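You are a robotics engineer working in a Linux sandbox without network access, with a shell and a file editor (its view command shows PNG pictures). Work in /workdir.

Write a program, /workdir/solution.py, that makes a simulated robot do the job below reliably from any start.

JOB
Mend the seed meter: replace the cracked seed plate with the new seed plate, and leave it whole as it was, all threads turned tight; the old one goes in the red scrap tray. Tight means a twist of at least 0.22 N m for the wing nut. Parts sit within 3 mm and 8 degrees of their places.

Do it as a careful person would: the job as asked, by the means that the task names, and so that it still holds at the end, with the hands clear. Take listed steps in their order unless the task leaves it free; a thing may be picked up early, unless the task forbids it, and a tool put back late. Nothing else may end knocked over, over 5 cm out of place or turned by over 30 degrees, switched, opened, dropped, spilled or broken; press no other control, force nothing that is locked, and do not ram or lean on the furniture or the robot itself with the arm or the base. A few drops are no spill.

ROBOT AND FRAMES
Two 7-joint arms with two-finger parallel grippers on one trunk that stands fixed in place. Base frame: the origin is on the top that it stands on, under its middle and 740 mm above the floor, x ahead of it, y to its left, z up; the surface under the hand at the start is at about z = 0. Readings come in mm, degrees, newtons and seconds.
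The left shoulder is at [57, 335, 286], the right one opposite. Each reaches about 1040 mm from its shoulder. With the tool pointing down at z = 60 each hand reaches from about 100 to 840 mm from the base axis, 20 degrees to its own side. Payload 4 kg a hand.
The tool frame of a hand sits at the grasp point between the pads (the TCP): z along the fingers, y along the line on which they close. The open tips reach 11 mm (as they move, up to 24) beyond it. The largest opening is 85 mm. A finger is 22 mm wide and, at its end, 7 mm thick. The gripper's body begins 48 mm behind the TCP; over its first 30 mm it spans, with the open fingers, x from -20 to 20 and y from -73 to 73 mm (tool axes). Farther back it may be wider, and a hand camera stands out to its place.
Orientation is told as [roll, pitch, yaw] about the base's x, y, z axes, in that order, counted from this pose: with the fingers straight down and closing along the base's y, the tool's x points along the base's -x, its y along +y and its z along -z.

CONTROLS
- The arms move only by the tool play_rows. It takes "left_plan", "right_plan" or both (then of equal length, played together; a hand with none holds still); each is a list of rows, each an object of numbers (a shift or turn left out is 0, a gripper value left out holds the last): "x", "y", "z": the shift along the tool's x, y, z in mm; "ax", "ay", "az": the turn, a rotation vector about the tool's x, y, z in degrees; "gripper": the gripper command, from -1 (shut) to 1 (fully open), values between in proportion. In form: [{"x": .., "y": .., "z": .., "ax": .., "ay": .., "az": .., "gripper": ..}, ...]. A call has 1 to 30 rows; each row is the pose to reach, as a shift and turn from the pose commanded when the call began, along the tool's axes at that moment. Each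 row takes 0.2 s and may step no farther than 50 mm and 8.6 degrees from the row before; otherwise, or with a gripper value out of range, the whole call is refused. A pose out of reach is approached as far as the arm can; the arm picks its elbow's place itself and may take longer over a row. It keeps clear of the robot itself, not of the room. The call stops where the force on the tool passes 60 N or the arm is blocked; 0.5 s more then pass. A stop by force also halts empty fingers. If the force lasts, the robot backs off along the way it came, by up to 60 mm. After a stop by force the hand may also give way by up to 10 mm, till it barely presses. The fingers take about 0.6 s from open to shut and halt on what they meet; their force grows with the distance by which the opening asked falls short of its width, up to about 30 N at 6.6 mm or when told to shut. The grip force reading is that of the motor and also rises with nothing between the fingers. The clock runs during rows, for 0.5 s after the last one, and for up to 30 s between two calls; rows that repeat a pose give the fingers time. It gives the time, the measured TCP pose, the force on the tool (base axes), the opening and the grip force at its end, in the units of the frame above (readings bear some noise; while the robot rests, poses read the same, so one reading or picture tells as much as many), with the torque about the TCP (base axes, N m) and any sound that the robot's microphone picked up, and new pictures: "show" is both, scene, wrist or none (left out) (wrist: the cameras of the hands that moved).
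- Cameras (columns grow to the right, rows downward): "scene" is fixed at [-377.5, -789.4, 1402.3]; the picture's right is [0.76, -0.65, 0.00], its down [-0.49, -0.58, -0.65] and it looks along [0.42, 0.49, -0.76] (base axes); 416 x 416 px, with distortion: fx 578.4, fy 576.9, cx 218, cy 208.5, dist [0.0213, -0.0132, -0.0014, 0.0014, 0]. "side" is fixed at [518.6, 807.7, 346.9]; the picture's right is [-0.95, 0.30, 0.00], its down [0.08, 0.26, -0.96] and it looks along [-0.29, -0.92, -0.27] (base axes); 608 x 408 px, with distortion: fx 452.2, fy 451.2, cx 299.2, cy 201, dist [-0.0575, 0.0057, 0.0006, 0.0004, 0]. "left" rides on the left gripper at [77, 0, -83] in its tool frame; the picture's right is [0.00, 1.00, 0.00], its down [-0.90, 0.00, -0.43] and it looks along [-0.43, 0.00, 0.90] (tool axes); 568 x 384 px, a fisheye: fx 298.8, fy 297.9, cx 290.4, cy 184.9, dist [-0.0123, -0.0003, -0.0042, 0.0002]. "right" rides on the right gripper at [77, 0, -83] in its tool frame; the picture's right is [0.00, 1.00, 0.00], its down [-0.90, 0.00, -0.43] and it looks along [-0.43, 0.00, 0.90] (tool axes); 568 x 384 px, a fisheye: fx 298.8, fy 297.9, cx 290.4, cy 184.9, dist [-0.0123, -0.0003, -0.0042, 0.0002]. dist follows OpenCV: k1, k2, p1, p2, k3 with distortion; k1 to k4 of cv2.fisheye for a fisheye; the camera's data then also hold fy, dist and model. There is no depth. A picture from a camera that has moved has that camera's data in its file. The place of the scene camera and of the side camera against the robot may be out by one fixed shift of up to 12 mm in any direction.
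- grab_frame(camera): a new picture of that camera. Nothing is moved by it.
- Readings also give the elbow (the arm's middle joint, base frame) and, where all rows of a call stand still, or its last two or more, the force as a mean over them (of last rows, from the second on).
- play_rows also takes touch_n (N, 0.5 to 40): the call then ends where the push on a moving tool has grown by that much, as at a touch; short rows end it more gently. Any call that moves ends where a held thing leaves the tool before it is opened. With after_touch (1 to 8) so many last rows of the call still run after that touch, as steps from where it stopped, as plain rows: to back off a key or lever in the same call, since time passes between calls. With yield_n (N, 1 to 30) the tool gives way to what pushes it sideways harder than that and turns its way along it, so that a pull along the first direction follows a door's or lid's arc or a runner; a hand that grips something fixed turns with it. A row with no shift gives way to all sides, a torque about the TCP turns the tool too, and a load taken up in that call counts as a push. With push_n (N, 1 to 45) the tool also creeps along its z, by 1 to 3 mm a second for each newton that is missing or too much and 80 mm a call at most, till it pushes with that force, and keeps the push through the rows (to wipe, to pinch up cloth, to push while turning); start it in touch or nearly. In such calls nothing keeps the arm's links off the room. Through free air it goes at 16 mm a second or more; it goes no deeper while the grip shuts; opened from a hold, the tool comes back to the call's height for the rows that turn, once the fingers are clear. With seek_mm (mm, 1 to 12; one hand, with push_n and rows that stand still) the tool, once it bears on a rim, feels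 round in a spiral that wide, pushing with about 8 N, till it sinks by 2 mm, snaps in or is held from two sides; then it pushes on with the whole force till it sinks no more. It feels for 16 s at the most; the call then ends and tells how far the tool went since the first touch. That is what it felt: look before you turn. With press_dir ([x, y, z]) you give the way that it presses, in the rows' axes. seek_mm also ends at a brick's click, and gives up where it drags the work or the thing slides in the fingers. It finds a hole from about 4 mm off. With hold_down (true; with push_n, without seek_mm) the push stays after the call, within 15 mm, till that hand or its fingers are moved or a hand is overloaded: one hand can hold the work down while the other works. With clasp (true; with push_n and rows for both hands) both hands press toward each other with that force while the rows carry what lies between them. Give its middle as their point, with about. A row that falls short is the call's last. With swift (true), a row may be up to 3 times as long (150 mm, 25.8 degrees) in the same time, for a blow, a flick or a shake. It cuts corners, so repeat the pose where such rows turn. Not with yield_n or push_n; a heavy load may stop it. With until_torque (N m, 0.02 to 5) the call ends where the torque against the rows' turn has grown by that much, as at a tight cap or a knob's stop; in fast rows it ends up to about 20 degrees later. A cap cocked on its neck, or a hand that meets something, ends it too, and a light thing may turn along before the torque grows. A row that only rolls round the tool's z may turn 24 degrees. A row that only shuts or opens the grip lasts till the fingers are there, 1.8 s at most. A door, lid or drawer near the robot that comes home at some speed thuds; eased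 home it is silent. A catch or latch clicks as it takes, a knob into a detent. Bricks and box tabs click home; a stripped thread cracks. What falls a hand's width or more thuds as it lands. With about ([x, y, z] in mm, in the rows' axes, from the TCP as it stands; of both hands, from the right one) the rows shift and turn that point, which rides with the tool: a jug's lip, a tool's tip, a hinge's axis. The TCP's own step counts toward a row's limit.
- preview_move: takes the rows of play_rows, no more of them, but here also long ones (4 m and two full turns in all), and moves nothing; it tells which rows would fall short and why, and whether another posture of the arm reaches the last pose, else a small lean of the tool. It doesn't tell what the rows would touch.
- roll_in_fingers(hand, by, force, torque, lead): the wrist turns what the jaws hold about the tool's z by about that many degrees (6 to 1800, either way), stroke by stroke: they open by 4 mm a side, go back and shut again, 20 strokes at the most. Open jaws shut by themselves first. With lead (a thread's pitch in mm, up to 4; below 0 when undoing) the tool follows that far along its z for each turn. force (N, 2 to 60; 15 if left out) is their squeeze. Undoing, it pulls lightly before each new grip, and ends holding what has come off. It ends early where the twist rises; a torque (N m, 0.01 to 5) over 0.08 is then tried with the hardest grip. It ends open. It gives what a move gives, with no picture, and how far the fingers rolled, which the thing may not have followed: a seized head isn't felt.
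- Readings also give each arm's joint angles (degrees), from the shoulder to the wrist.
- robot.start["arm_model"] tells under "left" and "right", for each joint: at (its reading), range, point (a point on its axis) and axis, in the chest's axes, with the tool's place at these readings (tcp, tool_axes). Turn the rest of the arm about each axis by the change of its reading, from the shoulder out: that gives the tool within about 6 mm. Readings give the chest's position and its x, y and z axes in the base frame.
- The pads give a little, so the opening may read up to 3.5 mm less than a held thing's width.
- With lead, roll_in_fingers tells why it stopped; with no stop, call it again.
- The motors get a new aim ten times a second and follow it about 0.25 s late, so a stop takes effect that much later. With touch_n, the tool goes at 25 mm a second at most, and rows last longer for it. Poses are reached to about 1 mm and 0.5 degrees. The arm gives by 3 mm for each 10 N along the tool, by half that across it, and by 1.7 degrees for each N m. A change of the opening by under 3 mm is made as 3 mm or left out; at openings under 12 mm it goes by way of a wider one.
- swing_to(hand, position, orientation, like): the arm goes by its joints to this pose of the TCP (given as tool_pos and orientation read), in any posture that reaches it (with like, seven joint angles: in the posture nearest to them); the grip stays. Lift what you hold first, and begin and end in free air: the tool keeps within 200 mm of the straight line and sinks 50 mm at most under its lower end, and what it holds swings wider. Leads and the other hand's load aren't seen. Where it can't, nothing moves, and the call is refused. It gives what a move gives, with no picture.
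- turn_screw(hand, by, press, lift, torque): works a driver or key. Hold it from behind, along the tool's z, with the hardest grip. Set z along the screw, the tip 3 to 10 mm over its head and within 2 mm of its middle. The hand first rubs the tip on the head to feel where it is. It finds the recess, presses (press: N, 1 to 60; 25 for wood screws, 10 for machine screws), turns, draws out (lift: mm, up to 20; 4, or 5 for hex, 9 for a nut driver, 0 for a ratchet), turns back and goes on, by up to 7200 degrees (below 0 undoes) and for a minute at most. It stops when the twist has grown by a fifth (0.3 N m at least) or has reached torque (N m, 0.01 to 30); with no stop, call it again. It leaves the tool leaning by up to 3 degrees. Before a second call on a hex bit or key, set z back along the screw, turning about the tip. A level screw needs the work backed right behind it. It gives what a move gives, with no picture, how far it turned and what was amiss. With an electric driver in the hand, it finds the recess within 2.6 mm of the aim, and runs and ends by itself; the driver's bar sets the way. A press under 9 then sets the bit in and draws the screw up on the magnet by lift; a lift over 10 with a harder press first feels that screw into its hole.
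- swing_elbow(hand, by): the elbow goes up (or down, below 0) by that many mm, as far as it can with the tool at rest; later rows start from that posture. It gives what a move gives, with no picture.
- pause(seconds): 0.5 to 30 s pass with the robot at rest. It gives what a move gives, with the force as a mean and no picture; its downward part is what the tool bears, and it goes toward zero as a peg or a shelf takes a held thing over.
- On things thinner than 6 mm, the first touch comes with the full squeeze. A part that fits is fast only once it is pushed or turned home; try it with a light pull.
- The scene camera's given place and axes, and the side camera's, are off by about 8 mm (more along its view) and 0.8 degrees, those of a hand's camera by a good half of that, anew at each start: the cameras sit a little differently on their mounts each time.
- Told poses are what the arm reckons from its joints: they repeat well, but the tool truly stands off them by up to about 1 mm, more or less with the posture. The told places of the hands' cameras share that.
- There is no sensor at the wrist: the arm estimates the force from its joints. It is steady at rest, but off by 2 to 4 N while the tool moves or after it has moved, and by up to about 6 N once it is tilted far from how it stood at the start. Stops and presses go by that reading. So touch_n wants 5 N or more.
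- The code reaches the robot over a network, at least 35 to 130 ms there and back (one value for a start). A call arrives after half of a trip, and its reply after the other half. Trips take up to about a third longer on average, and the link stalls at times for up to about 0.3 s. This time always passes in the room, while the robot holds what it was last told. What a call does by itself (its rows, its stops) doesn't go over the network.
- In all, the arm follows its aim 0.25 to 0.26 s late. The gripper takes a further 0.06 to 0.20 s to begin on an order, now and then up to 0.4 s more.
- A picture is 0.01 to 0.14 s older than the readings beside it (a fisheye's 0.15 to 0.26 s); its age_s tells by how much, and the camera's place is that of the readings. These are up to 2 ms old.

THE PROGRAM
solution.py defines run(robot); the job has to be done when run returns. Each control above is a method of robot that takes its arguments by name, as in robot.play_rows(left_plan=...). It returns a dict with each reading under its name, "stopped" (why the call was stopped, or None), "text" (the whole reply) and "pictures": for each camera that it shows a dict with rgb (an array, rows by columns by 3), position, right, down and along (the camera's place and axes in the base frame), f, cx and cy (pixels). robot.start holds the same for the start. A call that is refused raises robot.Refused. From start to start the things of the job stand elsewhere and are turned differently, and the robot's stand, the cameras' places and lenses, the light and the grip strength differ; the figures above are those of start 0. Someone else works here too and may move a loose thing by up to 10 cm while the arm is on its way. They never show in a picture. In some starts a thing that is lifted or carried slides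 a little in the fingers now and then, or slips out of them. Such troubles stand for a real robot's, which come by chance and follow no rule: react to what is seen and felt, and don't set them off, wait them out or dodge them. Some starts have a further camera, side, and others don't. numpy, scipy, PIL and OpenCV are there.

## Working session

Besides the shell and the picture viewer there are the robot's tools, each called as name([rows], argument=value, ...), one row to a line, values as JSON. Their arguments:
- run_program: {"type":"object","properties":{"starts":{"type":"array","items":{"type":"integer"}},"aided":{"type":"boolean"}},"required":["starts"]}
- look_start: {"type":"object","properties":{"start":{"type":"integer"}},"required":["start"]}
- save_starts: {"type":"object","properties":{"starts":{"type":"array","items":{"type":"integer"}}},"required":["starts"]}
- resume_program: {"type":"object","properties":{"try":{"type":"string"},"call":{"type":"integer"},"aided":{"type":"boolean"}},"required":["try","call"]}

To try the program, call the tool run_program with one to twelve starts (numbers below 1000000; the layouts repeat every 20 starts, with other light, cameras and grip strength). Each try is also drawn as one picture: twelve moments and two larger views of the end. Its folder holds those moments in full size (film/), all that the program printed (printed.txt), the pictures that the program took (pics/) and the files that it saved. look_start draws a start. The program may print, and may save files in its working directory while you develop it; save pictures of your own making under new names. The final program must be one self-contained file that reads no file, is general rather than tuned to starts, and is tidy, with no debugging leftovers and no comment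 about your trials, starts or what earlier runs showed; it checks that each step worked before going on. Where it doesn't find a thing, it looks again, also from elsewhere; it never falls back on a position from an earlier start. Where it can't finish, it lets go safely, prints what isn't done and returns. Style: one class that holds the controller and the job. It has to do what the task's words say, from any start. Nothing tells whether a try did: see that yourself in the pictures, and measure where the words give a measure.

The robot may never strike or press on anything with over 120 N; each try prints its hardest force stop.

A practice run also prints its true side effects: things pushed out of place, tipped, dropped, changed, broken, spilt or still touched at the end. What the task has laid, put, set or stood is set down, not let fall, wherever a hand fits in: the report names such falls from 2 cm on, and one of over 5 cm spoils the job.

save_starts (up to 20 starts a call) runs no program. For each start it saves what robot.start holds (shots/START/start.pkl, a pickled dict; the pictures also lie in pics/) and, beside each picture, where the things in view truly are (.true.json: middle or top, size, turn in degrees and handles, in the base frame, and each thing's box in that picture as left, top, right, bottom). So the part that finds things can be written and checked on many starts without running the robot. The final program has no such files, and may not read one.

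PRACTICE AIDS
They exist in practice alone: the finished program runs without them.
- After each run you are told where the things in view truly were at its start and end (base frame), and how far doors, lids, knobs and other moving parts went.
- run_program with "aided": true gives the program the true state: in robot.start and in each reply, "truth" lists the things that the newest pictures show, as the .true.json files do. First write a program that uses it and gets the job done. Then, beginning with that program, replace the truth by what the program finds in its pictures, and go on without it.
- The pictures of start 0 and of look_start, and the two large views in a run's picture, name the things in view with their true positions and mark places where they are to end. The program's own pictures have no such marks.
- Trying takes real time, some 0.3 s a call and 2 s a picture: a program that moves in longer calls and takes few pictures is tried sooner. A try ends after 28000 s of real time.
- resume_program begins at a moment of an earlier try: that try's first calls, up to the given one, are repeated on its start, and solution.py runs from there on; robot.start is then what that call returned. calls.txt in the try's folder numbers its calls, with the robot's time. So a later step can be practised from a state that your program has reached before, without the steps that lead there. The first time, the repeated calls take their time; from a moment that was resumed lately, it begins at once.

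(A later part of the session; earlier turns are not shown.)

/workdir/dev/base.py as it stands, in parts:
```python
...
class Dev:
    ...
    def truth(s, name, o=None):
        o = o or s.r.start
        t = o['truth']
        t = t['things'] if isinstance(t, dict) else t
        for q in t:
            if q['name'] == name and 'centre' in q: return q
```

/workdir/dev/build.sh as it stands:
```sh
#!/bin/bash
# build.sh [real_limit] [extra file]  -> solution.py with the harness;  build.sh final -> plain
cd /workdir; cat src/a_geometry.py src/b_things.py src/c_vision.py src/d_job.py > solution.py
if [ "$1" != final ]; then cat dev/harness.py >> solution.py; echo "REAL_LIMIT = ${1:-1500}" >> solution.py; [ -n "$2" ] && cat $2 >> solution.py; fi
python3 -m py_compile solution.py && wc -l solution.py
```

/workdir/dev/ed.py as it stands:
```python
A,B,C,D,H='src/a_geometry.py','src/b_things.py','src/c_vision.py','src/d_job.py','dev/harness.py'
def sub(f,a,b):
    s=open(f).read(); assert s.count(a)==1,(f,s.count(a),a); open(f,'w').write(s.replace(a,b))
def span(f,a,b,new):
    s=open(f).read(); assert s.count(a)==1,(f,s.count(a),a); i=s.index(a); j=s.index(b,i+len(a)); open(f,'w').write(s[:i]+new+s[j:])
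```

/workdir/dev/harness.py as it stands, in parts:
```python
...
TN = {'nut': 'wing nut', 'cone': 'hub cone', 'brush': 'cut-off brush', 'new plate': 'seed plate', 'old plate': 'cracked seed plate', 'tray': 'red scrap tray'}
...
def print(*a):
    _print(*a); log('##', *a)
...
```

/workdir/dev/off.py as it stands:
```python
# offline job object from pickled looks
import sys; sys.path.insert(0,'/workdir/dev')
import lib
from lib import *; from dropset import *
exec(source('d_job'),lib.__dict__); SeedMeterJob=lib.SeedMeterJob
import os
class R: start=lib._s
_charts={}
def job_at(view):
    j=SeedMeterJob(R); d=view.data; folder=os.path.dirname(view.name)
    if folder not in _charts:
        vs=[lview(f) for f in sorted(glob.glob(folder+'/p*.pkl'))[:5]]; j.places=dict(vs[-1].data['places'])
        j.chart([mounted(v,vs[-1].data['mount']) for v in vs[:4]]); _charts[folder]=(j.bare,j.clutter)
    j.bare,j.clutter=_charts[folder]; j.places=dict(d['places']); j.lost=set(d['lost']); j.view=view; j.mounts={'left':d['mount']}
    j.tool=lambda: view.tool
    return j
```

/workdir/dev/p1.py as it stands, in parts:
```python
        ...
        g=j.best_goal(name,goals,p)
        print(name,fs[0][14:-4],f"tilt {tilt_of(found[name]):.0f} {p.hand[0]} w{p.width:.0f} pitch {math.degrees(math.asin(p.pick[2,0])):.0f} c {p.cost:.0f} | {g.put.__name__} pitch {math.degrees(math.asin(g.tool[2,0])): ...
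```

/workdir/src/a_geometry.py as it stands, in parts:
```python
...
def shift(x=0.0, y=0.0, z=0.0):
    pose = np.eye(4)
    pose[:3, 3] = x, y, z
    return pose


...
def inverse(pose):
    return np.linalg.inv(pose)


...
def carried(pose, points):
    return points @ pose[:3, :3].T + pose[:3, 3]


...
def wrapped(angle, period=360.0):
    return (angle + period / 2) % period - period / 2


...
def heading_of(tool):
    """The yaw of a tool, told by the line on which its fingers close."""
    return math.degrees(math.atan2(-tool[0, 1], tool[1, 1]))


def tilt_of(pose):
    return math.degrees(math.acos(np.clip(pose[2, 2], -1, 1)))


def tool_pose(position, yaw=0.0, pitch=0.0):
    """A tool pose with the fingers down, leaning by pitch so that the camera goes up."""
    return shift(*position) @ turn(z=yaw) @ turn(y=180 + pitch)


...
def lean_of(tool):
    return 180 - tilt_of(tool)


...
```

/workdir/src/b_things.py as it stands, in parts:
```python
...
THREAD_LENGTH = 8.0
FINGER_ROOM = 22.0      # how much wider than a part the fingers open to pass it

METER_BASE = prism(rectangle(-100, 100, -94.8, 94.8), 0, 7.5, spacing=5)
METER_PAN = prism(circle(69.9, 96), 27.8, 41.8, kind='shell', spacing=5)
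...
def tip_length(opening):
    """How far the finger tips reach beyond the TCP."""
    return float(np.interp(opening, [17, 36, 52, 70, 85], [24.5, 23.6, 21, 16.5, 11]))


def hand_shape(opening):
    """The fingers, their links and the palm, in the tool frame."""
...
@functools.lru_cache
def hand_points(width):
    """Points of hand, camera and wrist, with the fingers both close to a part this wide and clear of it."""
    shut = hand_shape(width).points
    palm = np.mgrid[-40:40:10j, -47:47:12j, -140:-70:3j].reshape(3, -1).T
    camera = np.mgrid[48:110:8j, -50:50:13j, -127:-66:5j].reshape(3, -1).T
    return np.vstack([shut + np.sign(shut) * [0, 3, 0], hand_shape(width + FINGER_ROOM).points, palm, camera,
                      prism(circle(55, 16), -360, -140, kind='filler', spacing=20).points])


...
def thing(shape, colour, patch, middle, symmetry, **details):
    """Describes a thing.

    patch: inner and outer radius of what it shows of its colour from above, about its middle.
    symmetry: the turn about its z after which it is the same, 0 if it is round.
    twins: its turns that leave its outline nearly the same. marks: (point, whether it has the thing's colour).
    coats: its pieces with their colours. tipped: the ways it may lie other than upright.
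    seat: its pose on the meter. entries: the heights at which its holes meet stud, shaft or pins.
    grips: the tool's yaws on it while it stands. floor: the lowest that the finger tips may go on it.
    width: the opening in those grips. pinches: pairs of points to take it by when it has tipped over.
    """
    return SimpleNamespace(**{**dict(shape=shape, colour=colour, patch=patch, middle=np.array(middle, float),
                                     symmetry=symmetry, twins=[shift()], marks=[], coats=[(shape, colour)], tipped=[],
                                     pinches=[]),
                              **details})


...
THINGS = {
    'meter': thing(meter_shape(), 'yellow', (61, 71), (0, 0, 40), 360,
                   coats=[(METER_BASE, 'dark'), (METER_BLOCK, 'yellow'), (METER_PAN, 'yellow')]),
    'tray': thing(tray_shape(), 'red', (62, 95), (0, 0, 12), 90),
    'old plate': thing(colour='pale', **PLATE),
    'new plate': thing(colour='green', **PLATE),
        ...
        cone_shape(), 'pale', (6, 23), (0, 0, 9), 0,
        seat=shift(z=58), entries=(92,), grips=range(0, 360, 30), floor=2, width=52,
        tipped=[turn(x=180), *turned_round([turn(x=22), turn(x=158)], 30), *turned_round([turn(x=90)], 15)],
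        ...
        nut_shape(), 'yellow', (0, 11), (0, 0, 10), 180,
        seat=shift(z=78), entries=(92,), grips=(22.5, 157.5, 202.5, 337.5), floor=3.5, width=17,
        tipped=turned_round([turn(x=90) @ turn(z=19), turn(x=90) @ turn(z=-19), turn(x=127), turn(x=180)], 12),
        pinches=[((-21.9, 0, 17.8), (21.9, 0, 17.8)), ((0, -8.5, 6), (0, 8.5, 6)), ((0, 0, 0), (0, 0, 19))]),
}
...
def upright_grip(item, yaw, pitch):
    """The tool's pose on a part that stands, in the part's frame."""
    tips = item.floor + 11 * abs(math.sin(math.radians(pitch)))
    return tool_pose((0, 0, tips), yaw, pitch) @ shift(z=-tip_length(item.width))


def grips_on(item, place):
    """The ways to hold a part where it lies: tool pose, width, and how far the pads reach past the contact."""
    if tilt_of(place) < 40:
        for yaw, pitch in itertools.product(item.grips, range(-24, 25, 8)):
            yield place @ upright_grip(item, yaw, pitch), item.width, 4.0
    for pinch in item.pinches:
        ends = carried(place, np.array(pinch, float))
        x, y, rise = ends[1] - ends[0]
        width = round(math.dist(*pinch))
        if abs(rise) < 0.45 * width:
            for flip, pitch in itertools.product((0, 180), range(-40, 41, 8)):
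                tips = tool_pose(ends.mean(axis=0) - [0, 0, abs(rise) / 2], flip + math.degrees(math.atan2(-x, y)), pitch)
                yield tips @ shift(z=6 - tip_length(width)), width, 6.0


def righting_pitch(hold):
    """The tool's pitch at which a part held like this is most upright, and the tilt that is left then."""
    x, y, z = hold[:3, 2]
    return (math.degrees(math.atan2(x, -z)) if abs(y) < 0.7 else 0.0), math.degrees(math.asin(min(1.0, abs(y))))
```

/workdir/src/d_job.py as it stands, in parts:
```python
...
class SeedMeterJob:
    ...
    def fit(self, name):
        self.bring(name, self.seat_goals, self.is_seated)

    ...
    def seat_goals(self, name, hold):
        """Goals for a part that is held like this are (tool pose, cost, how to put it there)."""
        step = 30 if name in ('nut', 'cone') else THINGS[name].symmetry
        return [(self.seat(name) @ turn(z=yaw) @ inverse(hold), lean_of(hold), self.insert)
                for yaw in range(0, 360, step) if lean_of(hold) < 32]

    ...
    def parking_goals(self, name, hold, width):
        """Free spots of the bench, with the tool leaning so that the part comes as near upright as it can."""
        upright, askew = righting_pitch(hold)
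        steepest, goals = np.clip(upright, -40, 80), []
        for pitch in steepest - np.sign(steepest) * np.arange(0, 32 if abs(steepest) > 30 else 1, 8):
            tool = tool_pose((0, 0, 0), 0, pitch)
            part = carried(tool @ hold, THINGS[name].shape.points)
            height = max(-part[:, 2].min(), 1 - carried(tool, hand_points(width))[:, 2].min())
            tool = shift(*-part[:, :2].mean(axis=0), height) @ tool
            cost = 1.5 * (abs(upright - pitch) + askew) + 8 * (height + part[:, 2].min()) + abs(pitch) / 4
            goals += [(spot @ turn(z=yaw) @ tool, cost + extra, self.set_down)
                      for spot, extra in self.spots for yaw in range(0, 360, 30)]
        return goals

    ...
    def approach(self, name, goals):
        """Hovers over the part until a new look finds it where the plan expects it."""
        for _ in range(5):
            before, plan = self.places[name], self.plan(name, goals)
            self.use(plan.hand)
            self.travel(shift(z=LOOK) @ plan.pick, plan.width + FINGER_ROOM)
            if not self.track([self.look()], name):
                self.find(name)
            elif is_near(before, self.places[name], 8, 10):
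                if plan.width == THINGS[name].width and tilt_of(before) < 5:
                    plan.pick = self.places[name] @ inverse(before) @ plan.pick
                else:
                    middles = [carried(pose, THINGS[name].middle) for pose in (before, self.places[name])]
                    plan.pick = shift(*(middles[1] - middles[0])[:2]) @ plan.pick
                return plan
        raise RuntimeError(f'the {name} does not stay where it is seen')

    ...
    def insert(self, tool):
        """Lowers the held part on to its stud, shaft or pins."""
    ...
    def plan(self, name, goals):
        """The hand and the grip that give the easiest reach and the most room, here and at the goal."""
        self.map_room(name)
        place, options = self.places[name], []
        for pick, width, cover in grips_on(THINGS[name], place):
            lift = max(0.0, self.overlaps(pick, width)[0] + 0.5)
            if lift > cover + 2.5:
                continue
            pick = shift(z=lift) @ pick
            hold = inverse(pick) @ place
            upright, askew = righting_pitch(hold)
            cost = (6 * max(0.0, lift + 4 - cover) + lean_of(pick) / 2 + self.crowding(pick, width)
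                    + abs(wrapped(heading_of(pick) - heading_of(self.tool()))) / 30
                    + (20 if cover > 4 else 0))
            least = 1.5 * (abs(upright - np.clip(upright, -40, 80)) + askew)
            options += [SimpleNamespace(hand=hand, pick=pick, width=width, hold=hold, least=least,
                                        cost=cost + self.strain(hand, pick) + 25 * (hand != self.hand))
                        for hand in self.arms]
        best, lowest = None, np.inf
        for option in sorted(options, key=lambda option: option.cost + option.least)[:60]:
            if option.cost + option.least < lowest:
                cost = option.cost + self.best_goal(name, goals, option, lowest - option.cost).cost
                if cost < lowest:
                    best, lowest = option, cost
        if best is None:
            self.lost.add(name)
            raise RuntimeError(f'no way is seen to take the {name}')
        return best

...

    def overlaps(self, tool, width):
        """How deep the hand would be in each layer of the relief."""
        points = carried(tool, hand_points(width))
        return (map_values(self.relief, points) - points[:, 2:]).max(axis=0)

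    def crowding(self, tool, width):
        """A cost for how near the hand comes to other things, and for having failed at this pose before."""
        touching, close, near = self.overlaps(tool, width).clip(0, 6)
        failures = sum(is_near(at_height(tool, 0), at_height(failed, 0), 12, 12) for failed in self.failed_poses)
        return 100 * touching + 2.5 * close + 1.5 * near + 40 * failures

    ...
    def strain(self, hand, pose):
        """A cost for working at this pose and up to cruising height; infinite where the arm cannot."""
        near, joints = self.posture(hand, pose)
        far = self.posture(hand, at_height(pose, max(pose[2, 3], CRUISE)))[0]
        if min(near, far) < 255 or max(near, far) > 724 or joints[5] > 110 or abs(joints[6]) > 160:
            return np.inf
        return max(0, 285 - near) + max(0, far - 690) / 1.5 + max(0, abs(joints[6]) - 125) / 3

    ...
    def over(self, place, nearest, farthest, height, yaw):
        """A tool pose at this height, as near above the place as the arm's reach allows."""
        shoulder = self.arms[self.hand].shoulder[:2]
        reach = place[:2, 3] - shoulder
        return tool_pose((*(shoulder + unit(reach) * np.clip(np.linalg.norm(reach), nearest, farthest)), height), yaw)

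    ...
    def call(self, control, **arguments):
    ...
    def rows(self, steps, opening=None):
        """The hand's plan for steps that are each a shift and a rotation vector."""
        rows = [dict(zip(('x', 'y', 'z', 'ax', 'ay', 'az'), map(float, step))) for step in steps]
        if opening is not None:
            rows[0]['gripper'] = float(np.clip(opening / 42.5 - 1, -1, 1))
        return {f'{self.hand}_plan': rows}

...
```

```bash
cd /workdir; python3 - <<'E'
import sys; sys.path.insert(0,'dev')
from ed import *
sub(B,"FINGER_ROOM = 22.0      # how much wider than a part the fingers open to pass it\n","FINGER_ROOM = 22.0      # how much wider than a part the fingers open to pass it\nTIGHT_ROOM = 9.0        # the same where there is little space\n")
sub(B,"def hand_points(width):","def hand_points(width, room=FINGER_ROOM):")
sub(B,"    return np.vstack([shut + np.sign(shut) * [0, 3, 0], hand_shape(width + FINGER_ROOM).points, palm, camera,","    return np.vstack([shut + np.sign(shut) * [0, 3, 0], hand_shape(width + room).points, palm, camera,")
sub(B,"""    width: the opening in those grips. pinches: pairs of points to take it by when it has tipped over.
""","""    width: the opening in those grips. pinches: other pairs of points to take it by.
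    steady: the greatest tilt from which it surely falls upright.
""")
sub(B,"""tipped=[],
                                     pinches=[]),""","""tipped=[],
                                     pinches=[], steady=55),""")
sub(B,"grips=range(0, 360, 30), floor=2, width=52,","grips=range(0, 360, 30), floor=2, width=52, steady=62,")
sub(B,"floor=3.5, width=17,","floor=3.5, width=17, steady=33,")
sub(B,"""        pinches=[((-21.9, 0, 17.8), (21.9, 0, 17.8)), ((0, -8.5, 6), (0, 8.5, 6)), ((0, 0, 0), (0, 0, 19))]),""",
"""        pinches=[((-21.9, 0, 17.8), (21.9, 0, 17.8)), ((0, -8.5, 6), (0, 8.5, 6)), ((0, 0, 0), (0, 0, 19)),
                 *[((x, -2, 14), (x, 2, 14)) for x in (-21, 21)]]),""")
span(B,"def grips_on(item, place):","def righting_pitch",'''def grips_on(item, place):
    """The ways to hold a part where it lies: tool pose, width, and a cost for being unusual."""
    if tilt_of(place) < 40:
        for yaw, pitch in itertools.product(item.grips, range(-24, 25, 8)):
            yield place @ upright_grip(item, yaw, pitch), item.width, 0
    for pinch in item.pinches:
        ends = carried(place, np.array(pinch, float))
        x, y, rise = ends[1] - ends[0]
        width = round(math.dist(*pinch))
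        if abs(rise) < 0.45 * width:
            for flip, pitch, aside in itertools.product((0, 180), range(-40, 41, 8), (-5, 0, 5)):
                tips = tool_pose(ends.mean(axis=0) - [0, 0, abs(rise) / 2], flip + math.degrees(math.atan2(-x, y)), pitch)
                yield tips @ shift(x=aside, z=6 - tip_length(width)), width, 20 + 4 * abs(aside)


def is_squarely_held(item, hold):
    """Whether the fingers hold the part about its axis, and from above."""
    tips = carried(inverse(hold), np.array([0, 0, tip_length(item.width)]))
    return lean_of(hold) < 32 and np.hypot(*tips[:2]) < 10


def tilt_cost(item, tilt):
    """A cost for leaving a part at this tilt; it grows with each further move that it will take to right it."""
    return tilt / 2 + 90 * (tilt > item.steady) + 120 * (tilt > 100)


''')
span(B,"def righting_pitch(hold):","    return (math.degrees",'''def righting_pitch(hold):
    """The tool's pitch, within what it can do near the bench, at which a part held like this is most upright."""
    x, y, z = hold[:3, 2]
''')
s=open(B).read(); i=s.index("    return (math.degrees(math.atan2(x, -z))"); s=s[:i]+"    return float(np.clip(math.degrees(math.atan2(x, -z)), -40, 80)) if abs(y) < 0.7 else 0.0\n\n\n"; open(B,'w').write(s)

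sub(D,"for yaw in range(0, 360, step) if lean_of(hold) < 32]","for yaw in range(0, 360, step) if is_squarely_held(THINGS[name], hold)]")
sub(D,"                if lean_of(hold) < 32]","                if is_squarely_held(THINGS[name], hold)]")
span(D,"        upright, askew = righting_pitch(hold)\n        steepest","            goals += [(spot",'''        item, steepest, goals = THINGS[name], righting_pitch(hold), []
        for pitch in steepest - np.sign(steepest) * np.arange(0, 32 if abs(steepest) > 30 else 1, 6):
            tool = tool_pose((0, 0, 0), 0, pitch)
            part = carried(tool @ hold, item.shape.points)
            height = max(-part[:, 2].min(), 1 - carried(tool, hand_points(width))[:, 2].min())
            tool = shift(*-part[:, :2].mean(axis=0), height) @ tool
            cost = tilt_cost(item, tilt_of(tool @ hold)) + 8 * (height + part[:, 2].min()) + abs(pitch) / 4
''')
span(D,"        place, options = self.places[name], []","        best, lowest = None, np.inf",'''        item, place, options = THINGS[name], self.places[name], []
        for (pick, width, cost), room in itertools.product(grips_on(item, place), (FINGER_ROOM, TIGHT_ROOM)):
            lift = max(0.0, self.overlaps(pick, width, room)[0] + 0.5)
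            if lift > 7.5:
                continue
            pick = shift(z=lift) @ pick
            hold = inverse(pick) @ place
            cost += (lift ** 2 + lean_of(pick) / 2 + self.crowding(pick, width, room) + 2 * (FINGER_ROOM - room)
                     + abs(wrapped(heading_of(pick) - heading_of(self.tool()))) / 30)
            least = tilt_cost(item, tilt_of(tool_pose((0, 0, 0), 0, righting_pitch(hold)) @ hold))
            options += [SimpleNamespace(hand=hand, pick=pick, width=width, room=room, hold=hold, least=least,
                                        cost=cost + self.strain(hand, pick) + 25 * (hand != self.hand))
                        for hand in self.arms]
''')
sub(D,"    def overlaps(self, tool, width):","    def overlaps(self, tool, width, room=FINGER_ROOM):")
sub(D,"points = carried(tool, hand_points(width))\n        return","points = carried(tool, hand_points(width, room))\n        return")
sub(D,"    def crowding(self, tool, width):","    def crowding(self, tool, width, room=FINGER_ROOM):")
sub(D,"self.overlaps(tool, width).clip(0, 6)","self.overlaps(tool, width, room).clip(0, 6)")
sub(D,"plan.width + FINGER_ROOM)","plan.width + plan.room)")
E
sed -i 's/w{p.width:.0f} pitch/w{p.width:.0f}+{p.room:.0f} pitch/' dev/p1.py
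(OMP_NUM_THREADS=1 python3 dev/p1.py 0 2 > v/p0.txt 2>&1 & OMP_NUM_THREADS=1 python3 dev/p1.py 1 2 > v/p1.txt 2>&1; wait); sort v/p0.txt v/p1.txt | sed -e 's/set_down //' | cut -c1-150
```

```text
brush 0/p098 tilt 3 l w52+22 pitch -13 c 13 | pitch -16 tilt 0 drop -0 c 5 0s
brush 0/p117 tilt 180 l w52+22 pitch -8 c 54 | pitch 80 tilt 92 drop 0 c 160 0s
brush 1/p117 tilt 178 l w46+22 pitch -8 c 39 | pitch 74 tilt 99 drop 0 c 164 1s
brush 10/p099 tilt 180 l w52+22 pitch -32 c 38 | pitch 80 tilt 68 drop 0 c 150 1s
brush 11/p134 tilt 75 l w52+22 pitch -40 c 52 | pitch 17 tilt 18 drop 0 c 15 1s
brush 14/p138 tilt 3 l w52+22 pitch -5 c 13 | pitch -8 tilt 0 drop -0 c 5 0s
brush 14/p158 NONE no way is seen to take the brush [112.   6.   6.] 7
brush 16/p096 tilt 4 r w46+22 pitch -24 c 87 | pitch -24 tilt 4 drop -0 c 9 0s
brush 2/p118 tilt 3 l w52+22 pitch 11 c 17 | pitch 8 tilt 0 drop -0 c 4 0s
brush 2/p140 tilt 90 l w52+22 pitch 24 c 47 | pitch -22 tilt 44 drop 0 c 28 1s
brush 3/p134 tilt 179 l w46+22 pitch -8 c 38 | pitch 74 tilt 98 drop 0 c 160 1s
brush 6/p122 tilt 156 l w52+22 pitch -40 c 51 | pitch 68 tilt 54 drop 0 c 48 0s
brush 7/p130 tilt 9 l w46+22 pitch -0 c 21 | pitch 9 tilt 2 drop -0 c 7 0s
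brush 8/p097 tilt 179 l w52+22 pitch -16 c 61 | pitch 68 tilt 95 drop 0 c 161 1s
brush 9/p136 tilt 2 l w46+22 pitch -0 c 23 | pitch -0 tilt 2 drop 0 c 7 0s
cone 0/p079 tilt 178 r w52+22 pitch -40 c 91 | pitch 80 tilt 59 drop 1 c 78 1s
cone 1/p078 tilt 0 l w52+22 pitch -0 c 1 | pitch -0 tilt 0 drop -0 c 0 2s
cone 1/p097 tilt 173 l w52+22 pitch -0 c 28 | pitch 74 tilt 99 drop 0 c 161 2s
cone 10/p079 tilt 178 l w52+22 pitch -40 c 95 | pitch 80 tilt 59 drop 4 c 101 2s
cone 11/p114 tilt 179 l w52+22 pitch -40 c 50 | pitch 80 tilt 60 drop 1 c 67 1s
cone 14/p118 tilt 26 l w52+22 pitch 4 c 11 | pitch -16 tilt 0 drop -0 c 5 1s
cone 16/p076 tilt 23 l w52+22 pitch -9 c 11 | pitch 8 tilt 0 drop -0 c 6 1s
cone 2/p079 tilt 0 l w52+22 pitch -0 c 1 | pitch -0 tilt 0 drop -0 c 1 1s
cone 2/p098 tilt 11 l w52+22 pitch -3 c 2 | pitch 8 tilt 0 drop -0 c 3 1s
cone 3/p095 tilt 1 l w52+22 pitch 1 c 2 | pitch -0 tilt 0 drop -0 c 0 1s
cone 3/p114 tilt 179 l w52+22 pitch -40 c 43 | pitch 80 tilt 60 drop 1 c 62 2s
cone 6/p082 tilt 1 l w52+22 pitch -1 c 1 | pitch -0 tilt 0 drop -0 c 0 1s
cone 6/p102 tilt 23 l w52+22 pitch -6 c 6 | pitch 16 tilt 0 drop -0 c 4 1s
cone 7/p069 tilt 2 l w52+22 pitch -1 c 11 | pitch -0 tilt 0 drop -0 c 2 1s
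cone 7/p088 tilt 0 l w52+22 pitch 0 c 1 | pitch -0 tilt 0 drop -0 c 2 1s
cone 7/p108 tilt 10 l w52+22 pitch 2 c 3 | pitch -8 tilt 0 drop -0 c 4 1s
cone 8/p078 tilt 178 l w52+22 pitch -40 c 48 | pitch 80 tilt 62 drop 1 c 63 1s
cone 9/p117 tilt 9 l w52+22 pitch -1 c 3 | pitch 8 tilt 0 drop -0 c 5 1s
new plate 14/p197 tilt 22 l w34+22 pitch -2 c 4 | insert pitch -24 tilt 0 drop 36 c 39 0s
new plate 16/p134 tilt 0 l w34+22 pitch -16 c 9 | insert pitch -16 tilt 0 drop 36 c 28 0s
new plate 16/p154 tilt 24 l w34+22 pitch 6 c 10 | insert pitch -8 tilt 0 drop 36 c 19 0s
new plate 2/p178 tilt 22 l w34+22 pitch 0 c 8 | insert pitch -16 tilt 0 drop 36 c 28 0s
new plate 7/p168 tilt 16 l w34+22 pitch -8 c 5 | insert pitch -24 tilt 0 drop 36 c 34 0s
new plate 8/p136 tilt 0 l w34+22 pitch -16 c 8 | insert pitch -16 tilt 0 drop 36 c 26 0s
new plate 8/p155 tilt 4 l w34+22 pitch -16 c 9 | insert pitch -16 tilt 0 drop 36 c 25 0s
new plate 8/p174 tilt 10 r w34+22 pitch 10 c 31 | insert pitch 0 tilt 0 drop 36 c 13 0s
new plate 9/p174 tilt 27 l w34+22 pitch 23 c 14 | insert pitch 0 tilt 0 drop 36 c 12 0s
nut 0/p059 tilt 87 l w44+22 pitch 8 c 72 | pitch 74 tilt 21 drop -0 c 41 1s
nut 1/p059 tilt 90 l w19+22 pitch -0 c 29 | pitch -0 tilt 90 drop 0 c 136 0s
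nut 10/p060 tilt 88 l w19+22 pitch 16 c 77 | pitch -0 tilt 88 drop -0 c 135 0s
nut 11/p059 tilt 1 l w17+22 pitch -0 c 7 | pitch -0 tilt 0 drop -0 c 1 0s
nut 11/p077 tilt 0 l w17+22 pitch -0 c 8 | pitch -0 tilt 0 drop -0 c 2 0s
nut 11/p095 tilt 1 l w44+22 pitch -8 c 49 | pitch -8 tilt 1 drop 0 c 5 0s
nut 14/p059 tilt 0 l w17+22 pitch 0 c 5 | pitch -0 tilt 0 drop -0 c 0 1s
nut 14/p078 tilt 0 l w17+22 pitch 0 c 10 | pitch -0 tilt 0 drop -0 c 1 0s
nut 14/p098 tilt 0 l w4+22 pitch -0 c 30 | pitch -0 tilt 0 drop -0 c 2 0s
nut 16/p058 tilt 125 r w44+22 pitch -32 c 123 | pitch 62 tilt 31 drop 0 c 36 0s
nut 2/p059 tilt 88 r w44+22 pitch -0 c 76 | pitch 56 tilt 32 drop 0 c 33 1s
nut 3/p057 tilt 0 l w17+22 pitch -0 c 2 | pitch -0 tilt 0 drop -0 c 1 0s
nut 3/p076 tilt 89 l w44+22 pitch -0 c 48 | pitch 74 tilt 15 drop 0 c 33 0s
nut 6/p057 tilt 0 l w4+22 pitch -0 c 21 | pitch -0 tilt 0 drop 0 c 1 0s
nut 8/p058 tilt 89 r w19+22 pitch -0 c 47 | pitch -0 tilt 89 drop 0 c 136 0s
nut 9/p059 tilt 0 l w17+22 pitch -0 c 10 | pitch -0 tilt 0 drop -0 c 4 0s
nut 9/p078 tilt 0 l w17+22 pitch 0 c 1 | pitch -0 tilt 0 drop -0 c 4 1s
nut 9/p098 tilt 89 l w19+22 pitch -0 c 44 | pitch -0 tilt 89 drop -0 c 138 0s
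old plate 1/p136 tilt 21 l w34+22 pitch -9 c 13 | lay_in_tray pitch -8 tilt 0 drop 4 c 13 0s
old plate 10/p118 tilt 4 l w34+22 pitch 13 c 9 | pitch 16 tilt 0 drop -0 c 206 5s
old plate 14/p178 tilt 8 l w34+22 pitch 7 c 5 | lay_in_tray pitch -0 tilt 0 drop 4 c 6 0s
old plate 2/p159 tilt 13 l w34+22 pitch 13 c 8 | lay_in_tray pitch -0 tilt 0 drop 4 c 6 0s
old plate 3/p153 tilt 5 l w34+22 pitch 13 c 7 | lay_in_tray pitch 8 tilt 0 drop 4 c 13 0s
old plate 7/p149 tilt 19 l w34+22 pitch -8 c 12 | lay_in_tray pitch -16 tilt 0 drop 4 c 18 0s
old plate 8/p117 tilt 21 l w34+22 pitch 12 c 17 | lay_in_tray pitch -8 tilt 0 drop 4 c 10 0s
old plate 9/p155 tilt 24 l w34+22 pitch -8 c 14 | lay_in_tray pitch -8 tilt 0 drop 4 c 12 0s
```

```bash
cd /workdir; python3 - <<'E'
import sys; sys.path.insert(0,'dev')
from ed import *
sub(B,"    return tilt / 2 + 90 * (tilt > item.steady) + 120 * (tilt > 100)","    return float(np.interp(tilt, [0, item.steady - 10, item.steady, item.steady + 5, 86, 105, 180],\n                           [0, 25, 50, 130, 140, 260, 300]))")
sub(D,"8 * (height + part[:, 2].min()) + abs(pitch) / 4","8 * (height + part[:, 2].min()) + pitch ** 2 / 200")
E
cat > dev/drops.py <<'E'

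class Drops(Dev):
    left = 5
    def play(self, steps, opening=None, **options):
        who = [f.name for f in traceback.extract_stack()]
        if not hasattr(self, 'rng'): self.rng = np.random.default_rng(int(self.state['left_tool_pos'][0] * 10) + SEED)
        if self.held and self.left and not options and who[-2] == 'move' and who[-3] in ('lift', 'put_down') and lean_of(self.tool()) < 20 and self.held not in self.fallen \
                and self.rng.random() < CHANCE.get(self.held, 0.2) * (1.3 if who[-3] == 'lift' else 0.7):
            self.left -= 1; name = self.held; n = len(steps); k = int(self.rng.integers(n // 2 if who[-3] == 'lift' else 1, n))
            steps = [np.array(s, float) for s in steps[:k + 1]]; steps += [steps[-1]] * 2
            wobble = np.r_[self.rng.normal(0, 2.5, 2), 0, self.rng.normal(0, 3, 2), 0]
            plan = self.rows([s + wobble * (i >= k - 1) for i, s in enumerate(steps)]); rows = plan[f'{self.hand}_plan']
            rows[max(0, k - 1)]['gripper'] = min(1, (self.width + 25) / 42.5 - 1)
            self.held = None; self.call('play_rows', **plan); self.held = name
            t = self.truth[TN[name]]; print('DROP', name, who[-3], self.count, (t['centre'] - self.places['meter'][:3, 3]).round(), t['tilt'])
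            return super().play([np.zeros(6)] * 2, 0)
        return super().play(steps, opening, **options)
    def tighten_nut(self): self.fit('nut')
    def inspect(self): pass

SEED = 1
CHANCE = {'nut': 0.4, 'cone': 0.4, 'brush': 0.4, 'old plate': 0.25, 'new plate': 0.25}
def run(robot):
    job = Drops(robot)
    try: job.run()
    except SystemError: print('GUARD')
    except Exception: print(traceback.format_exc()[-900:])
    print('sim', job.state['time_s'], 'real', round(time.time() - job.t0), 'calls', job.count)
E
dev/build.sh 2700 dev/drops.py
```

```text
1639 solution.py
```

run_program(starts=[0,1,2,3,4,6,8,12,13,15,17,19], aided=true)

```text
start 0: the program ran to its end; ended at 588 s after 301 calls; force stops 0; side effects: none; picture: runs/014_start0/film.png
truly, at the start (base frame, mm): seed plate middle [243.0, 304.0, 11.0], turned 145.0 degrees; cut-off brush middle [355.0, 50.0, 51.0], turned -90.0 degrees; hub cone middle [290.0, 50.0, 68.0], turned -90.0 degrees; wing nut middle [290.0, 50.0, 89.0], turned -90.0 degrees; cracked seed plate middle [290.0, 50.0, 47.0], turned -90.0 degrees; red scrap tray top [310.0, -240.0, 4.0], turned -90.0 degrees; leaflet middle [601.0, -11.0, 133.0], turned -91.0 degrees; red scrap tray middle [310.0, -240.0, 13.0], turned -90.0 degrees
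truly, at the end (base frame, mm): seed plate middle [290.0, 50.0, 47.0], turned 150.0 degrees; cut-off brush middle [354.0, 50.0, 51.0], turned -90.0 degrees; hub cone middle [290.0, 50.0, 68.0], turned -97.0 degrees; wing nut middle [290.0, 50.0, 97.0], turned -91.0 degrees; cracked seed plate middle [310.0, -239.0, 15.0], turned -90.0 degrees; red scrap tray top [310.0, -240.0, 4.0], turned -90.0 degrees; red scrap tray middle [310.0, -240.0, 13.0], turned -90.0 degrees
DROP nut lift 51 [-0. -0. 97.] 0
take off the wing nut: the nut slipped out of the fingers
take off the wing nut: the fingers lost the wing nut
DROP cone lift 114 [ 0. -0. 68.] 0
take off the cone: the cone slipped out of the fingers
DROP brush put_down 150 [-150.  -11.    8.] 3
take off the brush: the brush slipped out of the fingers
DROP nut lift 272 [ 58. 174.  11.] 0
put on and tighten the wing nut: the nut slipped out of the fingers
The seed meter is mended.
sim 588.4 real 1306 calls 301

start 1: the program ran to its end; ended at 524 s after 265 calls; force stops 0; side effects: none; picture: runs/014_start1/film.png
truly, at the start (base frame, mm): seed plate middle [240.0, 218.0, 11.0], turned -43.0 degrees; cut-off brush middle [354.0, 0.0, 51.0], turned -90.0 degrees; hub cone middle [290.0, 0.0, 68.0], turned -90.0 degrees; wing nut middle [290.0, 0.0, 89.0], turned -90.0 degrees; cracked seed plate middle [290.0, 0.0, 47.0], turned -90.0 degrees; red scrap tray top [310.0, -290.0, 4.0], turned -90.0 degrees; leaflet middle [562.0, -122.0, 133.0], turned -90.0 degrees; red scrap tray middle [310.0, -290.0, 13.0], turned -90.0 degrees; oil bottle middle [665.0, -500.0, 109.0], turned -84.0 degrees
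truly, at the end (base frame, mm): seed plate middle [289.0, 0.0, 47.0], turned -30.0 degrees; cut-off brush middle [354.0, -1.0, 51.0], turned -90.0 degrees; hub cone middle [290.0, -1.0, 68.0], turned -91.0 degrees; wing nut middle [290.0, 0.0, 97.0], turned 60.0 degrees; cracked seed plate middle [311.0, -290.0, 15.0], turned -90.0 degrees; red scrap tray top [310.0, -290.0, 4.0], turned -90.0 degrees
DROP cone lift 69 [ 0. -0. 68.] 0
take off the cone: the cone slipped out of the fingers
DROP brush lift 103 [64. -0. 55.] 14
take off the brush: the brush slipped out of the fingers
DROP brush lift 178 [-112. -186.    8.] 3
fit the brush: the brush slipped out of the fingers
DROP nut lift 238 [ 85. 169.  11.] 0
put on and tighten the wing nut: the nut slipped out of the fingers
The seed meter is mended.
sim 524.3 real 1194 calls 265

start 2: the program ran to its end; ended at 540 s after 274 calls; force stops 0; side effects: none; picture: runs/014_start2/film.png
truly, at the start (base frame, mm): seed plate middle [242.0, 229.0, 11.0], turned 110.0 degrees; cut-off brush middle [354.0, 0.0, 51.0], turned -90.0 degrees; hub cone middle [290.0, 0.0, 68.0], turned -90.0 degrees; wing nut middle [290.0, 0.0, 89.0], turned -90.0 degrees; cracked seed plate middle [290.0, 0.0, 47.0], turned -90.0 degrees; red scrap tray top [310.0, -290.0, 4.0], turned -90.0 degrees; leaflet middle [592.0, -61.0, 133.0], turned -84.0 degrees; red scrap tray middle [310.0, -290.0, 13.0], turned -90.0 degrees
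truly, at the end (base frame, mm): seed plate middle [291.0, 0.0, 47.0], turned 90.0 degrees; cut-off brush middle [354.0, 0.0, 51.0], turned -90.0 degrees; hub cone middle [290.0, 0.0, 68.0], turned -106.0 degrees; wing nut middle [290.0, 0.0, 97.0], turned 60.0 degrees; cracked seed plate middle [311.0, -289.0, 15.0], turned -90.0 degrees; red scrap tray top [310.0, -290.0, 4.0], turned -90.0 degrees
DROP cone lift 69 [ 1.  2. 68.] 0
take off the cone: the cone slipped out of the fingers
DROP brush lift 103 [65.  2. 51.] 3
take off the brush: the brush slipped out of the fingers
DROP old plate put_down 139 [   9. -115.   34.] 24
put the cracked plate in the scrap tray: the old plate slipped out of the fingers
DROP brush lift 196 [-153. -144.    8.] 3
fit the brush: the brush slipped out of the fingers
DROP cone put_down 245 [ 1.  1. 68.] 0
fit the cone: the cone slipped out of the fingers
The seed meter is mended.
sim 539.6 real 1326 calls 274

start 3: the program ran to its end; ended at 754 s after 369 calls; force stops 0; side effects: none; picture: runs/014_start3/film.png
truly, at the start (base frame, mm): seed plate middle [129.0, 171.0, 11.0], turned -16.0 degrees; cut-off brush middle [354.0, -50.0, 51.0], turned -90.0 degrees; hub cone middle [290.0, -50.0, 68.0], turned -90.0 degrees; wing nut middle [290.0, -50.0, 89.0], turned -90.0 degrees; cracked seed plate middle [290.0, -50.0, 47.0], turned -90.0 degrees; red scrap tray top [310.0, -340.0, 4.0], turned -90.0 degrees; red scrap tray middle [310.0, -340.0, 13.0], turned -90.0 degrees; leaflet middle [572.0, -138.0, 133.0], turned -78.0 degrees
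truly, at the end (base frame, mm): seed plate middle [291.0, -50.0, 47.0], turned -30.0 degrees; cut-off brush middle [355.0, -50.0, 51.0], turned -90.0 degrees; hub cone middle [289.0, -50.0, 68.0], turned -91.0 degrees; wing nut middle [290.0, -50.0, 97.0], turned -60.0 degrees; cracked seed plate middle [308.0, -339.0, 15.0], turned -90.0 degrees; red scrap tray top [310.0, -340.0, 4.0], turned -90.0 degrees; leaflet middle [572.0, -138.0, 133.0], turned -78.0 degrees
DROP nut lift 51 [ 1. -1. 97.] 0
take off the wing nut: the nut slipped out of the fingers
DROP brush put_down 112 [-37. -12.  57.] 21
take off the brush: the brush slipped out of the fingers
DROP old plate lift 152 [ 1. -1. 47.] 0
put the cracked plate in the scrap tray: the old plate slipped out of the fingers
DROP brush put_down 227 [-154.  -46.    8.] 3
fit the brush: the brush slipped out of the fingers
DROP nut lift 287 [ 78. 154.   9.] 90
put on and tighten the wing nut: the nut slipped out of the fingers
The seed meter is mended.
sim 753.6 real 1549 calls 369

start 4: the program ran to its end; ended at 660 s after 338 calls; force stops 0; side effects: none; picture: runs/014_start4/film.png
truly, at the start (base frame, mm): seed plate middle [72.0, 144.0, 11.0], turned 119.0 degrees; cut-off brush middle [304.0, -50.0, 51.0], turned -90.0 degrees; hub cone middle [240.0, -50.0, 68.0], turned -90.0 degrees; wing nut middle [240.0, -50.0, 89.0], turned -90.0 degrees; cracked seed plate middle [240.0, -50.0, 47.0], turned -90.0 degrees; red scrap tray top [260.0, -340.0, 4.0], turned -90.0 degrees; leaflet middle [515.0, -56.0, 133.0], turned -77.0 degrees; oil bottle middle [615.0, -550.0, 109.0], turned -84.0 degrees; squeeze bottle middle [592.0, -670.0, 86.0], turned -71.0 degrees; red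 scrap tray middle [260.0, -340.0, 13.0], turned -90.0 degrees
truly, at the end (base frame, mm): seed plate middle [239.0, -50.0, 47.0], turned 90.0 degrees; cut-off brush middle [304.0, -51.0, 51.0], turned -90.0 degrees; hub cone middle [240.0, -50.0, 68.0], turned -79.0 degrees; wing nut middle [240.0, -50.0, 97.0], turned 60.0 degrees; cracked seed plate middle [262.0, -340.0, 15.0], turned -90.0 degrees; red scrap tray top [260.0, -340.0, 4.0], turned -90.0 degrees; leaflet middle [515.0, -56.0, 133.0], turned -77.0 degrees
DROP cone lift 69 [-0. -0. 68.] 0
take off the cone: the cone slipped out of the fingers
DROP brush lift 105 [34. -0. 65.] 90
take off the brush: the brush slipped out of the fingers
DROP brush put_down 216 [40.  5. 58.] 157
fit the brush: the brush slipped out of the fingers
DROP cone put_down 287 [-37. -13.  60.] 23
fit the cone: the cone slipped out of the fingers
The seed meter is mended.
sim 659.8 real 1476 calls 338

start 6: the program ran to its end; ended at 799 s after 372 calls; force stops 0; side effects: none; picture: runs/014_start6/film.png
truly, at the start (base frame, mm): seed plate middle [164.0, 170.0, 11.0], turned -117.0 degrees; cut-off brush middle [354.0, -50.0, 51.0], turned -90.0 degrees; hub cone middle [290.0, -50.0, 68.0], turned -90.0 degrees; wing nut middle [290.0, -50.0, 89.0], turned -90.0 degrees; cracked seed plate middle [290.0, -50.0, 47.0], turned -90.0 degrees; red scrap tray top [310.0, -340.0, 4.0], turned -90.0 degrees; leaflet middle [534.0, 69.0, 133.0], turned -89.0 degrees; red scrap tray middle [310.0, -340.0, 13.0], turned -90.0 degrees
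truly, at the end (base frame, mm): seed plate middle [289.0, -50.0, 47.0], turned -90.0 degrees; cut-off brush middle [354.0, -50.0, 51.0], turned -90.0 degrees; hub cone middle [290.0, -51.0, 68.0], turned -87.0 degrees; wing nut middle [290.0, -50.0, 97.0], turned -30.0 degrees; cracked seed plate middle [311.0, -339.0, 15.0], turned -90.0 degrees; red scrap tray top [310.0, -340.0, 4.0], turned -90.0 degrees; leaflet middle [534.0, 69.0, 133.0], turned -89.0 degrees
DROP nut lift 51 [-0.  1. 97.] 0
take off the wing nut: the nut slipped out of the fingers
DROP brush lift 112 [64.  1. 51.] 2
take off the brush: the brush slipped out of the fingers
DROP cone put_down 247 [-135.  -26.   10.] 0
fit the cone: the cone slipped out of the fingers
DROP nut lift 285 [ 32. 190.   9.] 90
put on and tighten the wing nut: the nut slipped out of the fingers
put on and tighten the wing nut: the nut slipped out of the fingers
The seed meter is mended.
sim 798.5 real 1661 calls 372

start 8: the program ran to its end; ended at 635 s after 323 calls; force stops 0; side effects: none; picture: runs/014_start8/film.png
truly, at the start (base frame, mm): seed plate middle [217.0, 417.0, 11.0], turned -12.0 degrees; cut-off brush middle [354.0, 100.0, 51.0], turned -90.0 degrees; hub cone middle [290.0, 100.0, 68.0], turned -90.0 degrees; wing nut middle [290.0, 100.0, 89.0], turned -90.0 degrees; cracked seed plate middle [290.0, 100.0, 47.0], turned -90.0 degrees; red scrap tray top [310.0, -190.0, 4.0], turned -90.0 degrees; leaflet middle [579.0, 122.0, 133.0], turned -84.0 degrees; red scrap tray middle [310.0, -190.0, 13.0], turned -90.0 degrees
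truly, at the end (base frame, mm): seed plate middle [290.0, 100.0, 47.0], turned -30.0 degrees; cut-off brush middle [354.0, 100.0, 51.0], turned -90.0 degrees; hub cone middle [290.0, 100.0, 68.0], turned -72.0 degrees; wing nut middle [290.0, 100.0, 97.0], turned 180.0 degrees; cracked seed plate middle [311.0, -192.0, 15.0], turned -90.0 degrees; red scrap tray top [310.0, -190.0, 4.0], turned -90.0 degrees; leaflet middle [579.0, 122.0, 133.0], turned -84.0 degrees
DROP nut lift 50 [ 0.  1. 97.] 0
take off the wing nut: the nut slipped out of the fingers
take off the wing nut: the fingers lost the wing nut
DROP cone lift 117 [-1.  1. 68.] 0
take off the cone: the cone slipped out of the fingers
DROP brush lift 166 [-142. -165.    8.] 3
take off the brush: the brush slipped out of the fingers
DROP new plate lift 203 [-76. 326.  11.] 0
fit the new plate: the new plate slipped out of the fingers
DROP cone lift 267 [-168.  -65.   10.] 0
fit the cone: the cone slipped out of the fingers
The seed meter is mended.
sim 635.2 real 1435 calls 323

start 12: the program ran to its end; ended at 351 s after 117 calls; force stops 0; side effects: none; picture: runs/014_start12/film.png
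truly, at the start (base frame, mm): seed plate middle [14.0, 147.0, 11.0], turned -21.0 degrees; cut-off brush middle [305.0, 100.0, 51.0], turned -90.0 degrees; hub cone middle [240.0, 100.0, 68.0], turned -90.0 degrees; wing nut middle [240.0, 100.0, 89.0], turned -90.0 degrees; cracked seed plate middle [240.0, 100.0, 47.0], turned -90.0 degrees; red scrap tray top [260.0, -190.0, 4.0], turned -90.0 degrees; leaflet middle [491.0, -24.0, 133.0], turned -95.0 degrees; red scrap tray middle [260.0, -190.0, 13.0], turned -90.0 degrees; oil bottle middle [604.0, 720.0, 109.0], turned -113.0 degrees
truly, at the end (base frame, mm): seed plate middle [14.0, 147.0, 11.0], turned -21.0 degrees; cut-off brush middle [305.0, 99.0, 51.0], turned -90.0 degrees; hub cone middle [240.0, 100.0, 68.0], turned -90.0 degrees; wing nut middle [270.0, 124.0, 53.0], turned 130.0 degrees; cracked seed plate middle [240.0, 100.0, 47.0], turned -90.0 degrees; red scrap tray top [260.0, -190.0, 4.0], turned -90.0 degrees; leaflet middle [491.0, -24.0, 133.0], turned -95.0 degrees
DROP nut put_down 56 [30. 24. 53.] 69
take off the wing nut: the nut slipped out of the fingers
take off the wing nut: no way is seen to take the nut
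take off the wing nut: no way is seen to take the nut
take off the wing nut: no way is seen to take the nut
take off the wing nut: no way is seen to take the nut
take off the wing nut: no way is seen to take the nut
take off the wing nut: no way is seen to take the nut
take off the wing nut: no way is seen to take the nut
Not done: take off the wing nut, take off the cone, take off the brush, put the cracked plate in the scrap tray, fit the new plate, fit the brush, fit the cone, put on and tighten the wing nut, check the work
sim 351.1 real 888 calls 117

start 13: the program ran to its end; ended at 629 s after 322 calls; force stops 0; side effects: none; picture: runs/014_start13/film.png
truly, at the start (base frame, mm): seed plate middle [187.0, 157.0, 11.0], turned 156.0 degrees; cut-off brush middle [354.0, -100.0, 51.0], turned -90.0 degrees; hub cone middle [290.0, -100.0, 68.0], turned -90.0 degrees; wing nut middle [290.0, -100.0, 89.0], turned -90.0 degrees; cracked seed plate middle [290.0, -100.0, 47.0], turned -90.0 degrees; red scrap tray top [310.0, -390.0, 4.0], turned -90.0 degrees; leaflet middle [534.0, -185.0, 133.0], turned -91.0 degrees; red scrap tray middle [310.0, -390.0, 13.0], turned -90.0 degrees; oil bottle middle [665.0, -600.0, 109.0], turned -84.0 degrees
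truly, at the end (base frame, mm): seed plate middle [291.0, -100.0, 47.0], turned 150.0 degrees; cut-off brush middle [355.0, -101.0, 51.0], turned -90.0 degrees; hub cone middle [291.0, -100.0, 68.0], turned -92.0 degrees; wing nut middle [290.0, -100.0, 97.0], turned -30.0 degrees; cracked seed plate middle [311.0, -389.0, 15.0], turned -90.0 degrees; red scrap tray top [310.0, -390.0, 4.0], turned -90.0 degrees
DROP nut lift 51 [ 0. -0. 97.] 0
take off the wing nut: the nut slipped out of the fingers
take off the wing nut: the fingers lost the wing nut
DROP old plate lift 160 [ 0. -1. 47.] 0
put the cracked plate in the scrap tray: the old plate slipped out of the fingers
DROP brush lift 228 [-159.  -73.    8.] 3
fit the brush: the brush slipped out of the fingers
DROP nut lift 288 [-171.    6.   11.] 0
put on and tighten the wing nut: the nut slipped out of the fingers
The seed meter is mended.
sim 628.6 real 1509 calls 322

start 15: the program ran to its end; ended at 369 s after 103 calls; force stops 0; side effects: none; picture: runs/014_start15/film.png
truly, at the start (base frame, mm): seed plate middle [199.0, 173.0, 11.0], turned 8.0 degrees; cut-off brush middle [254.0, -100.0, 51.0], turned -90.0 degrees; hub cone middle [190.0, -100.0, 68.0], turned -90.0 degrees; wing nut middle [190.0, -100.0, 89.0], turned -90.0 degrees; cracked seed plate middle [190.0, -100.0, 47.0], turned -90.0 degrees; red scrap tray top [210.0, -390.0, 4.0], turned -90.0 degrees; leaflet middle [501.0, -38.0, 133.0], turned -88.0 degrees; oil bottle middle [565.0, -600.0, 109.0], turned -84.0 degrees; red scrap tray middle [210.0, -390.0, 13.0], turned -90.0 degrees; squeeze bottle middle [541.0, -720.0, 86.0], turned -71.0 degrees
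truly, at the end (base frame, mm): seed plate middle [199.0, 173.0, 11.0], turned 8.0 degrees; cut-off brush middle [255.0, -100.0, 51.0], turned -90.0 degrees; hub cone middle [190.0, -100.0, 68.0], turned -90.0 degrees; wing nut middle [220.0, -71.0, 50.0], turned -96.0 degrees; cracked seed plate middle [190.0, -100.0, 47.0], turned -90.0 degrees; red scrap tray top [210.0, -390.0, 4.0], turned -90.0 degrees; leaflet middle [501.0, -38.0, 133.0], turned -88.0 degrees
DROP nut lift 49 [30. 28. 50.] 90
take off the wing nut: the nut slipped out of the fingers
take off the wing nut: no way is seen to take the nut
take off the wing nut: no way is seen to take the nut
take off the wing nut: no way is seen to take the nut
take off the wing nut: no way is seen to take the nut
take off the wing nut: no way is seen to take the nut
take off the wing nut: no way is seen to take the nut
take off the wing nut: no way is seen to take the nut
Not done: take off the wing nut, take off the cone, take off the brush, put the cracked plate in the scrap tray, fit the new plate, fit the brush, fit the cone, put on and tighten the wing nut, check the work
sim 368.5 real 899 calls 103

start 17: the program ran to its end; ended at 597 s after 310 calls; force stops 0; side effects: none; picture: runs/014_start17/film.png
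truly, at the start (base frame, mm): seed plate middle [230.0, 419.0, 11.0], turned -161.0 degrees; cut-off brush middle [255.0, 50.0, 51.0], turned -90.0 degrees; hub cone middle [190.0, 50.0, 68.0], turned -90.0 degrees; wing nut middle [190.0, 50.0, 89.0], turned -90.0 degrees; cracked seed plate middle [190.0, 50.0, 47.0], turned -90.0 degrees; red scrap tray top [210.0, -240.0, 4.0], turned -90.0 degrees; leaflet middle [449.0, 12.0, 133.0], turned -100.0 degrees; oil bottle middle [554.0, 670.0, 109.0], turned -113.0 degrees
truly, at the end (base frame, mm): seed plate middle [190.0, 50.0, 47.0], turned -150.0 degrees; cut-off brush middle [254.0, 50.0, 51.0], turned -90.0 degrees; hub cone middle [190.0, 50.0, 68.0], turned -100.0 degrees; wing nut middle [190.0, 50.0, 97.0], turned 30.0 degrees; cracked seed plate middle [211.0, -239.0, 15.0], turned -90.0 degrees; red scrap tray top [210.0, -240.0, 4.0], turned -90.0 degrees; leaflet middle [449.0, 12.0, 133.0], turned -100.0 degrees
DROP cone put_down 72 [21. 41. 52.] 1
take off the cone: the cone slipped out of the fingers
DROP new plate lift 145 [ 38. 375.  11.] 0
fit the new plate: the new plate slipped out of the fingers
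DROP brush lift 202 [-113. -246.    8.] 3
fit the brush: the brush slipped out of the fingers
DROP cone lift 244 [   3. -141.   10.] 0
fit the cone: the cone slipped out of the fingers
DROP nut lift 278 [-117. -156.   11.] 0
put on and tighten the wing nut: the nut slipped out of the fingers
The seed meter is mended.
sim 597.1 real 1410 calls 310

start 19: the program ran to its end; ended at 739 s after 399 calls; force stops 0; side effects: none; picture: runs/014_start19/film.png
truly, at the start (base frame, mm): seed plate middle [246.0, 278.0, 11.0], turned -60.0 degrees; cut-off brush middle [355.0, 50.0, 51.0], turned -90.0 degrees; hub cone middle [290.0, 50.0, 68.0], turned -90.0 degrees; wing nut middle [290.0, 50.0, 89.0], turned -90.0 degrees; cracked seed plate middle [290.0, 50.0, 47.0], turned -90.0 degrees; red scrap tray top [310.0, -240.0, 4.0], turned -90.0 degrees; leaflet middle [581.0, -41.0, 133.0], turned -89.0 degrees; red scrap tray middle [310.0, -240.0, 13.0], turned -90.0 degrees
truly, at the end (base frame, mm): seed plate middle [290.0, 50.0, 47.0], turned -30.0 degrees; cut-off brush middle [354.0, 50.0, 51.0], turned -90.0 degrees; hub cone middle [289.0, 51.0, 68.0], turned -167.0 degrees; wing nut middle [290.0, 50.0, 97.0], turned -120.0 degrees; cracked seed plate middle [311.0, -239.0, 15.0], turned -90.0 degrees; red scrap tray top [310.0, -240.0, 4.0], turned -90.0 degrees; red scrap tray middle [310.0, -240.0, 13.0], turned -90.0 degrees
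DROP cone lift 69 [ 0. -0. 68.] 0
take off the cone: the cone slipped out of the fingers
DROP brush lift 104 [44.  5. 51.] 2
take off the brush: the brush slipped out of the fingers
DROP new plate lift 173 [-43. 229.  11.] 0
fit the new plate: the new plate slipped out of the fingers
DROP brush lift 225 [-152.    4.    8.] 3
fit the brush: the brush slipped out of the fingers
DROP cone put_down 265 [-210.  -29.   10.] 0
fit the cone: the cone slipped out of the fingers
put on and tighten the wing nut: the nut slipped out of the fingers
put on and tighten the wing nut: the nut slipped out of the fingers
The seed meter is mended.
sim 738.8 real 1614 calls 399
```

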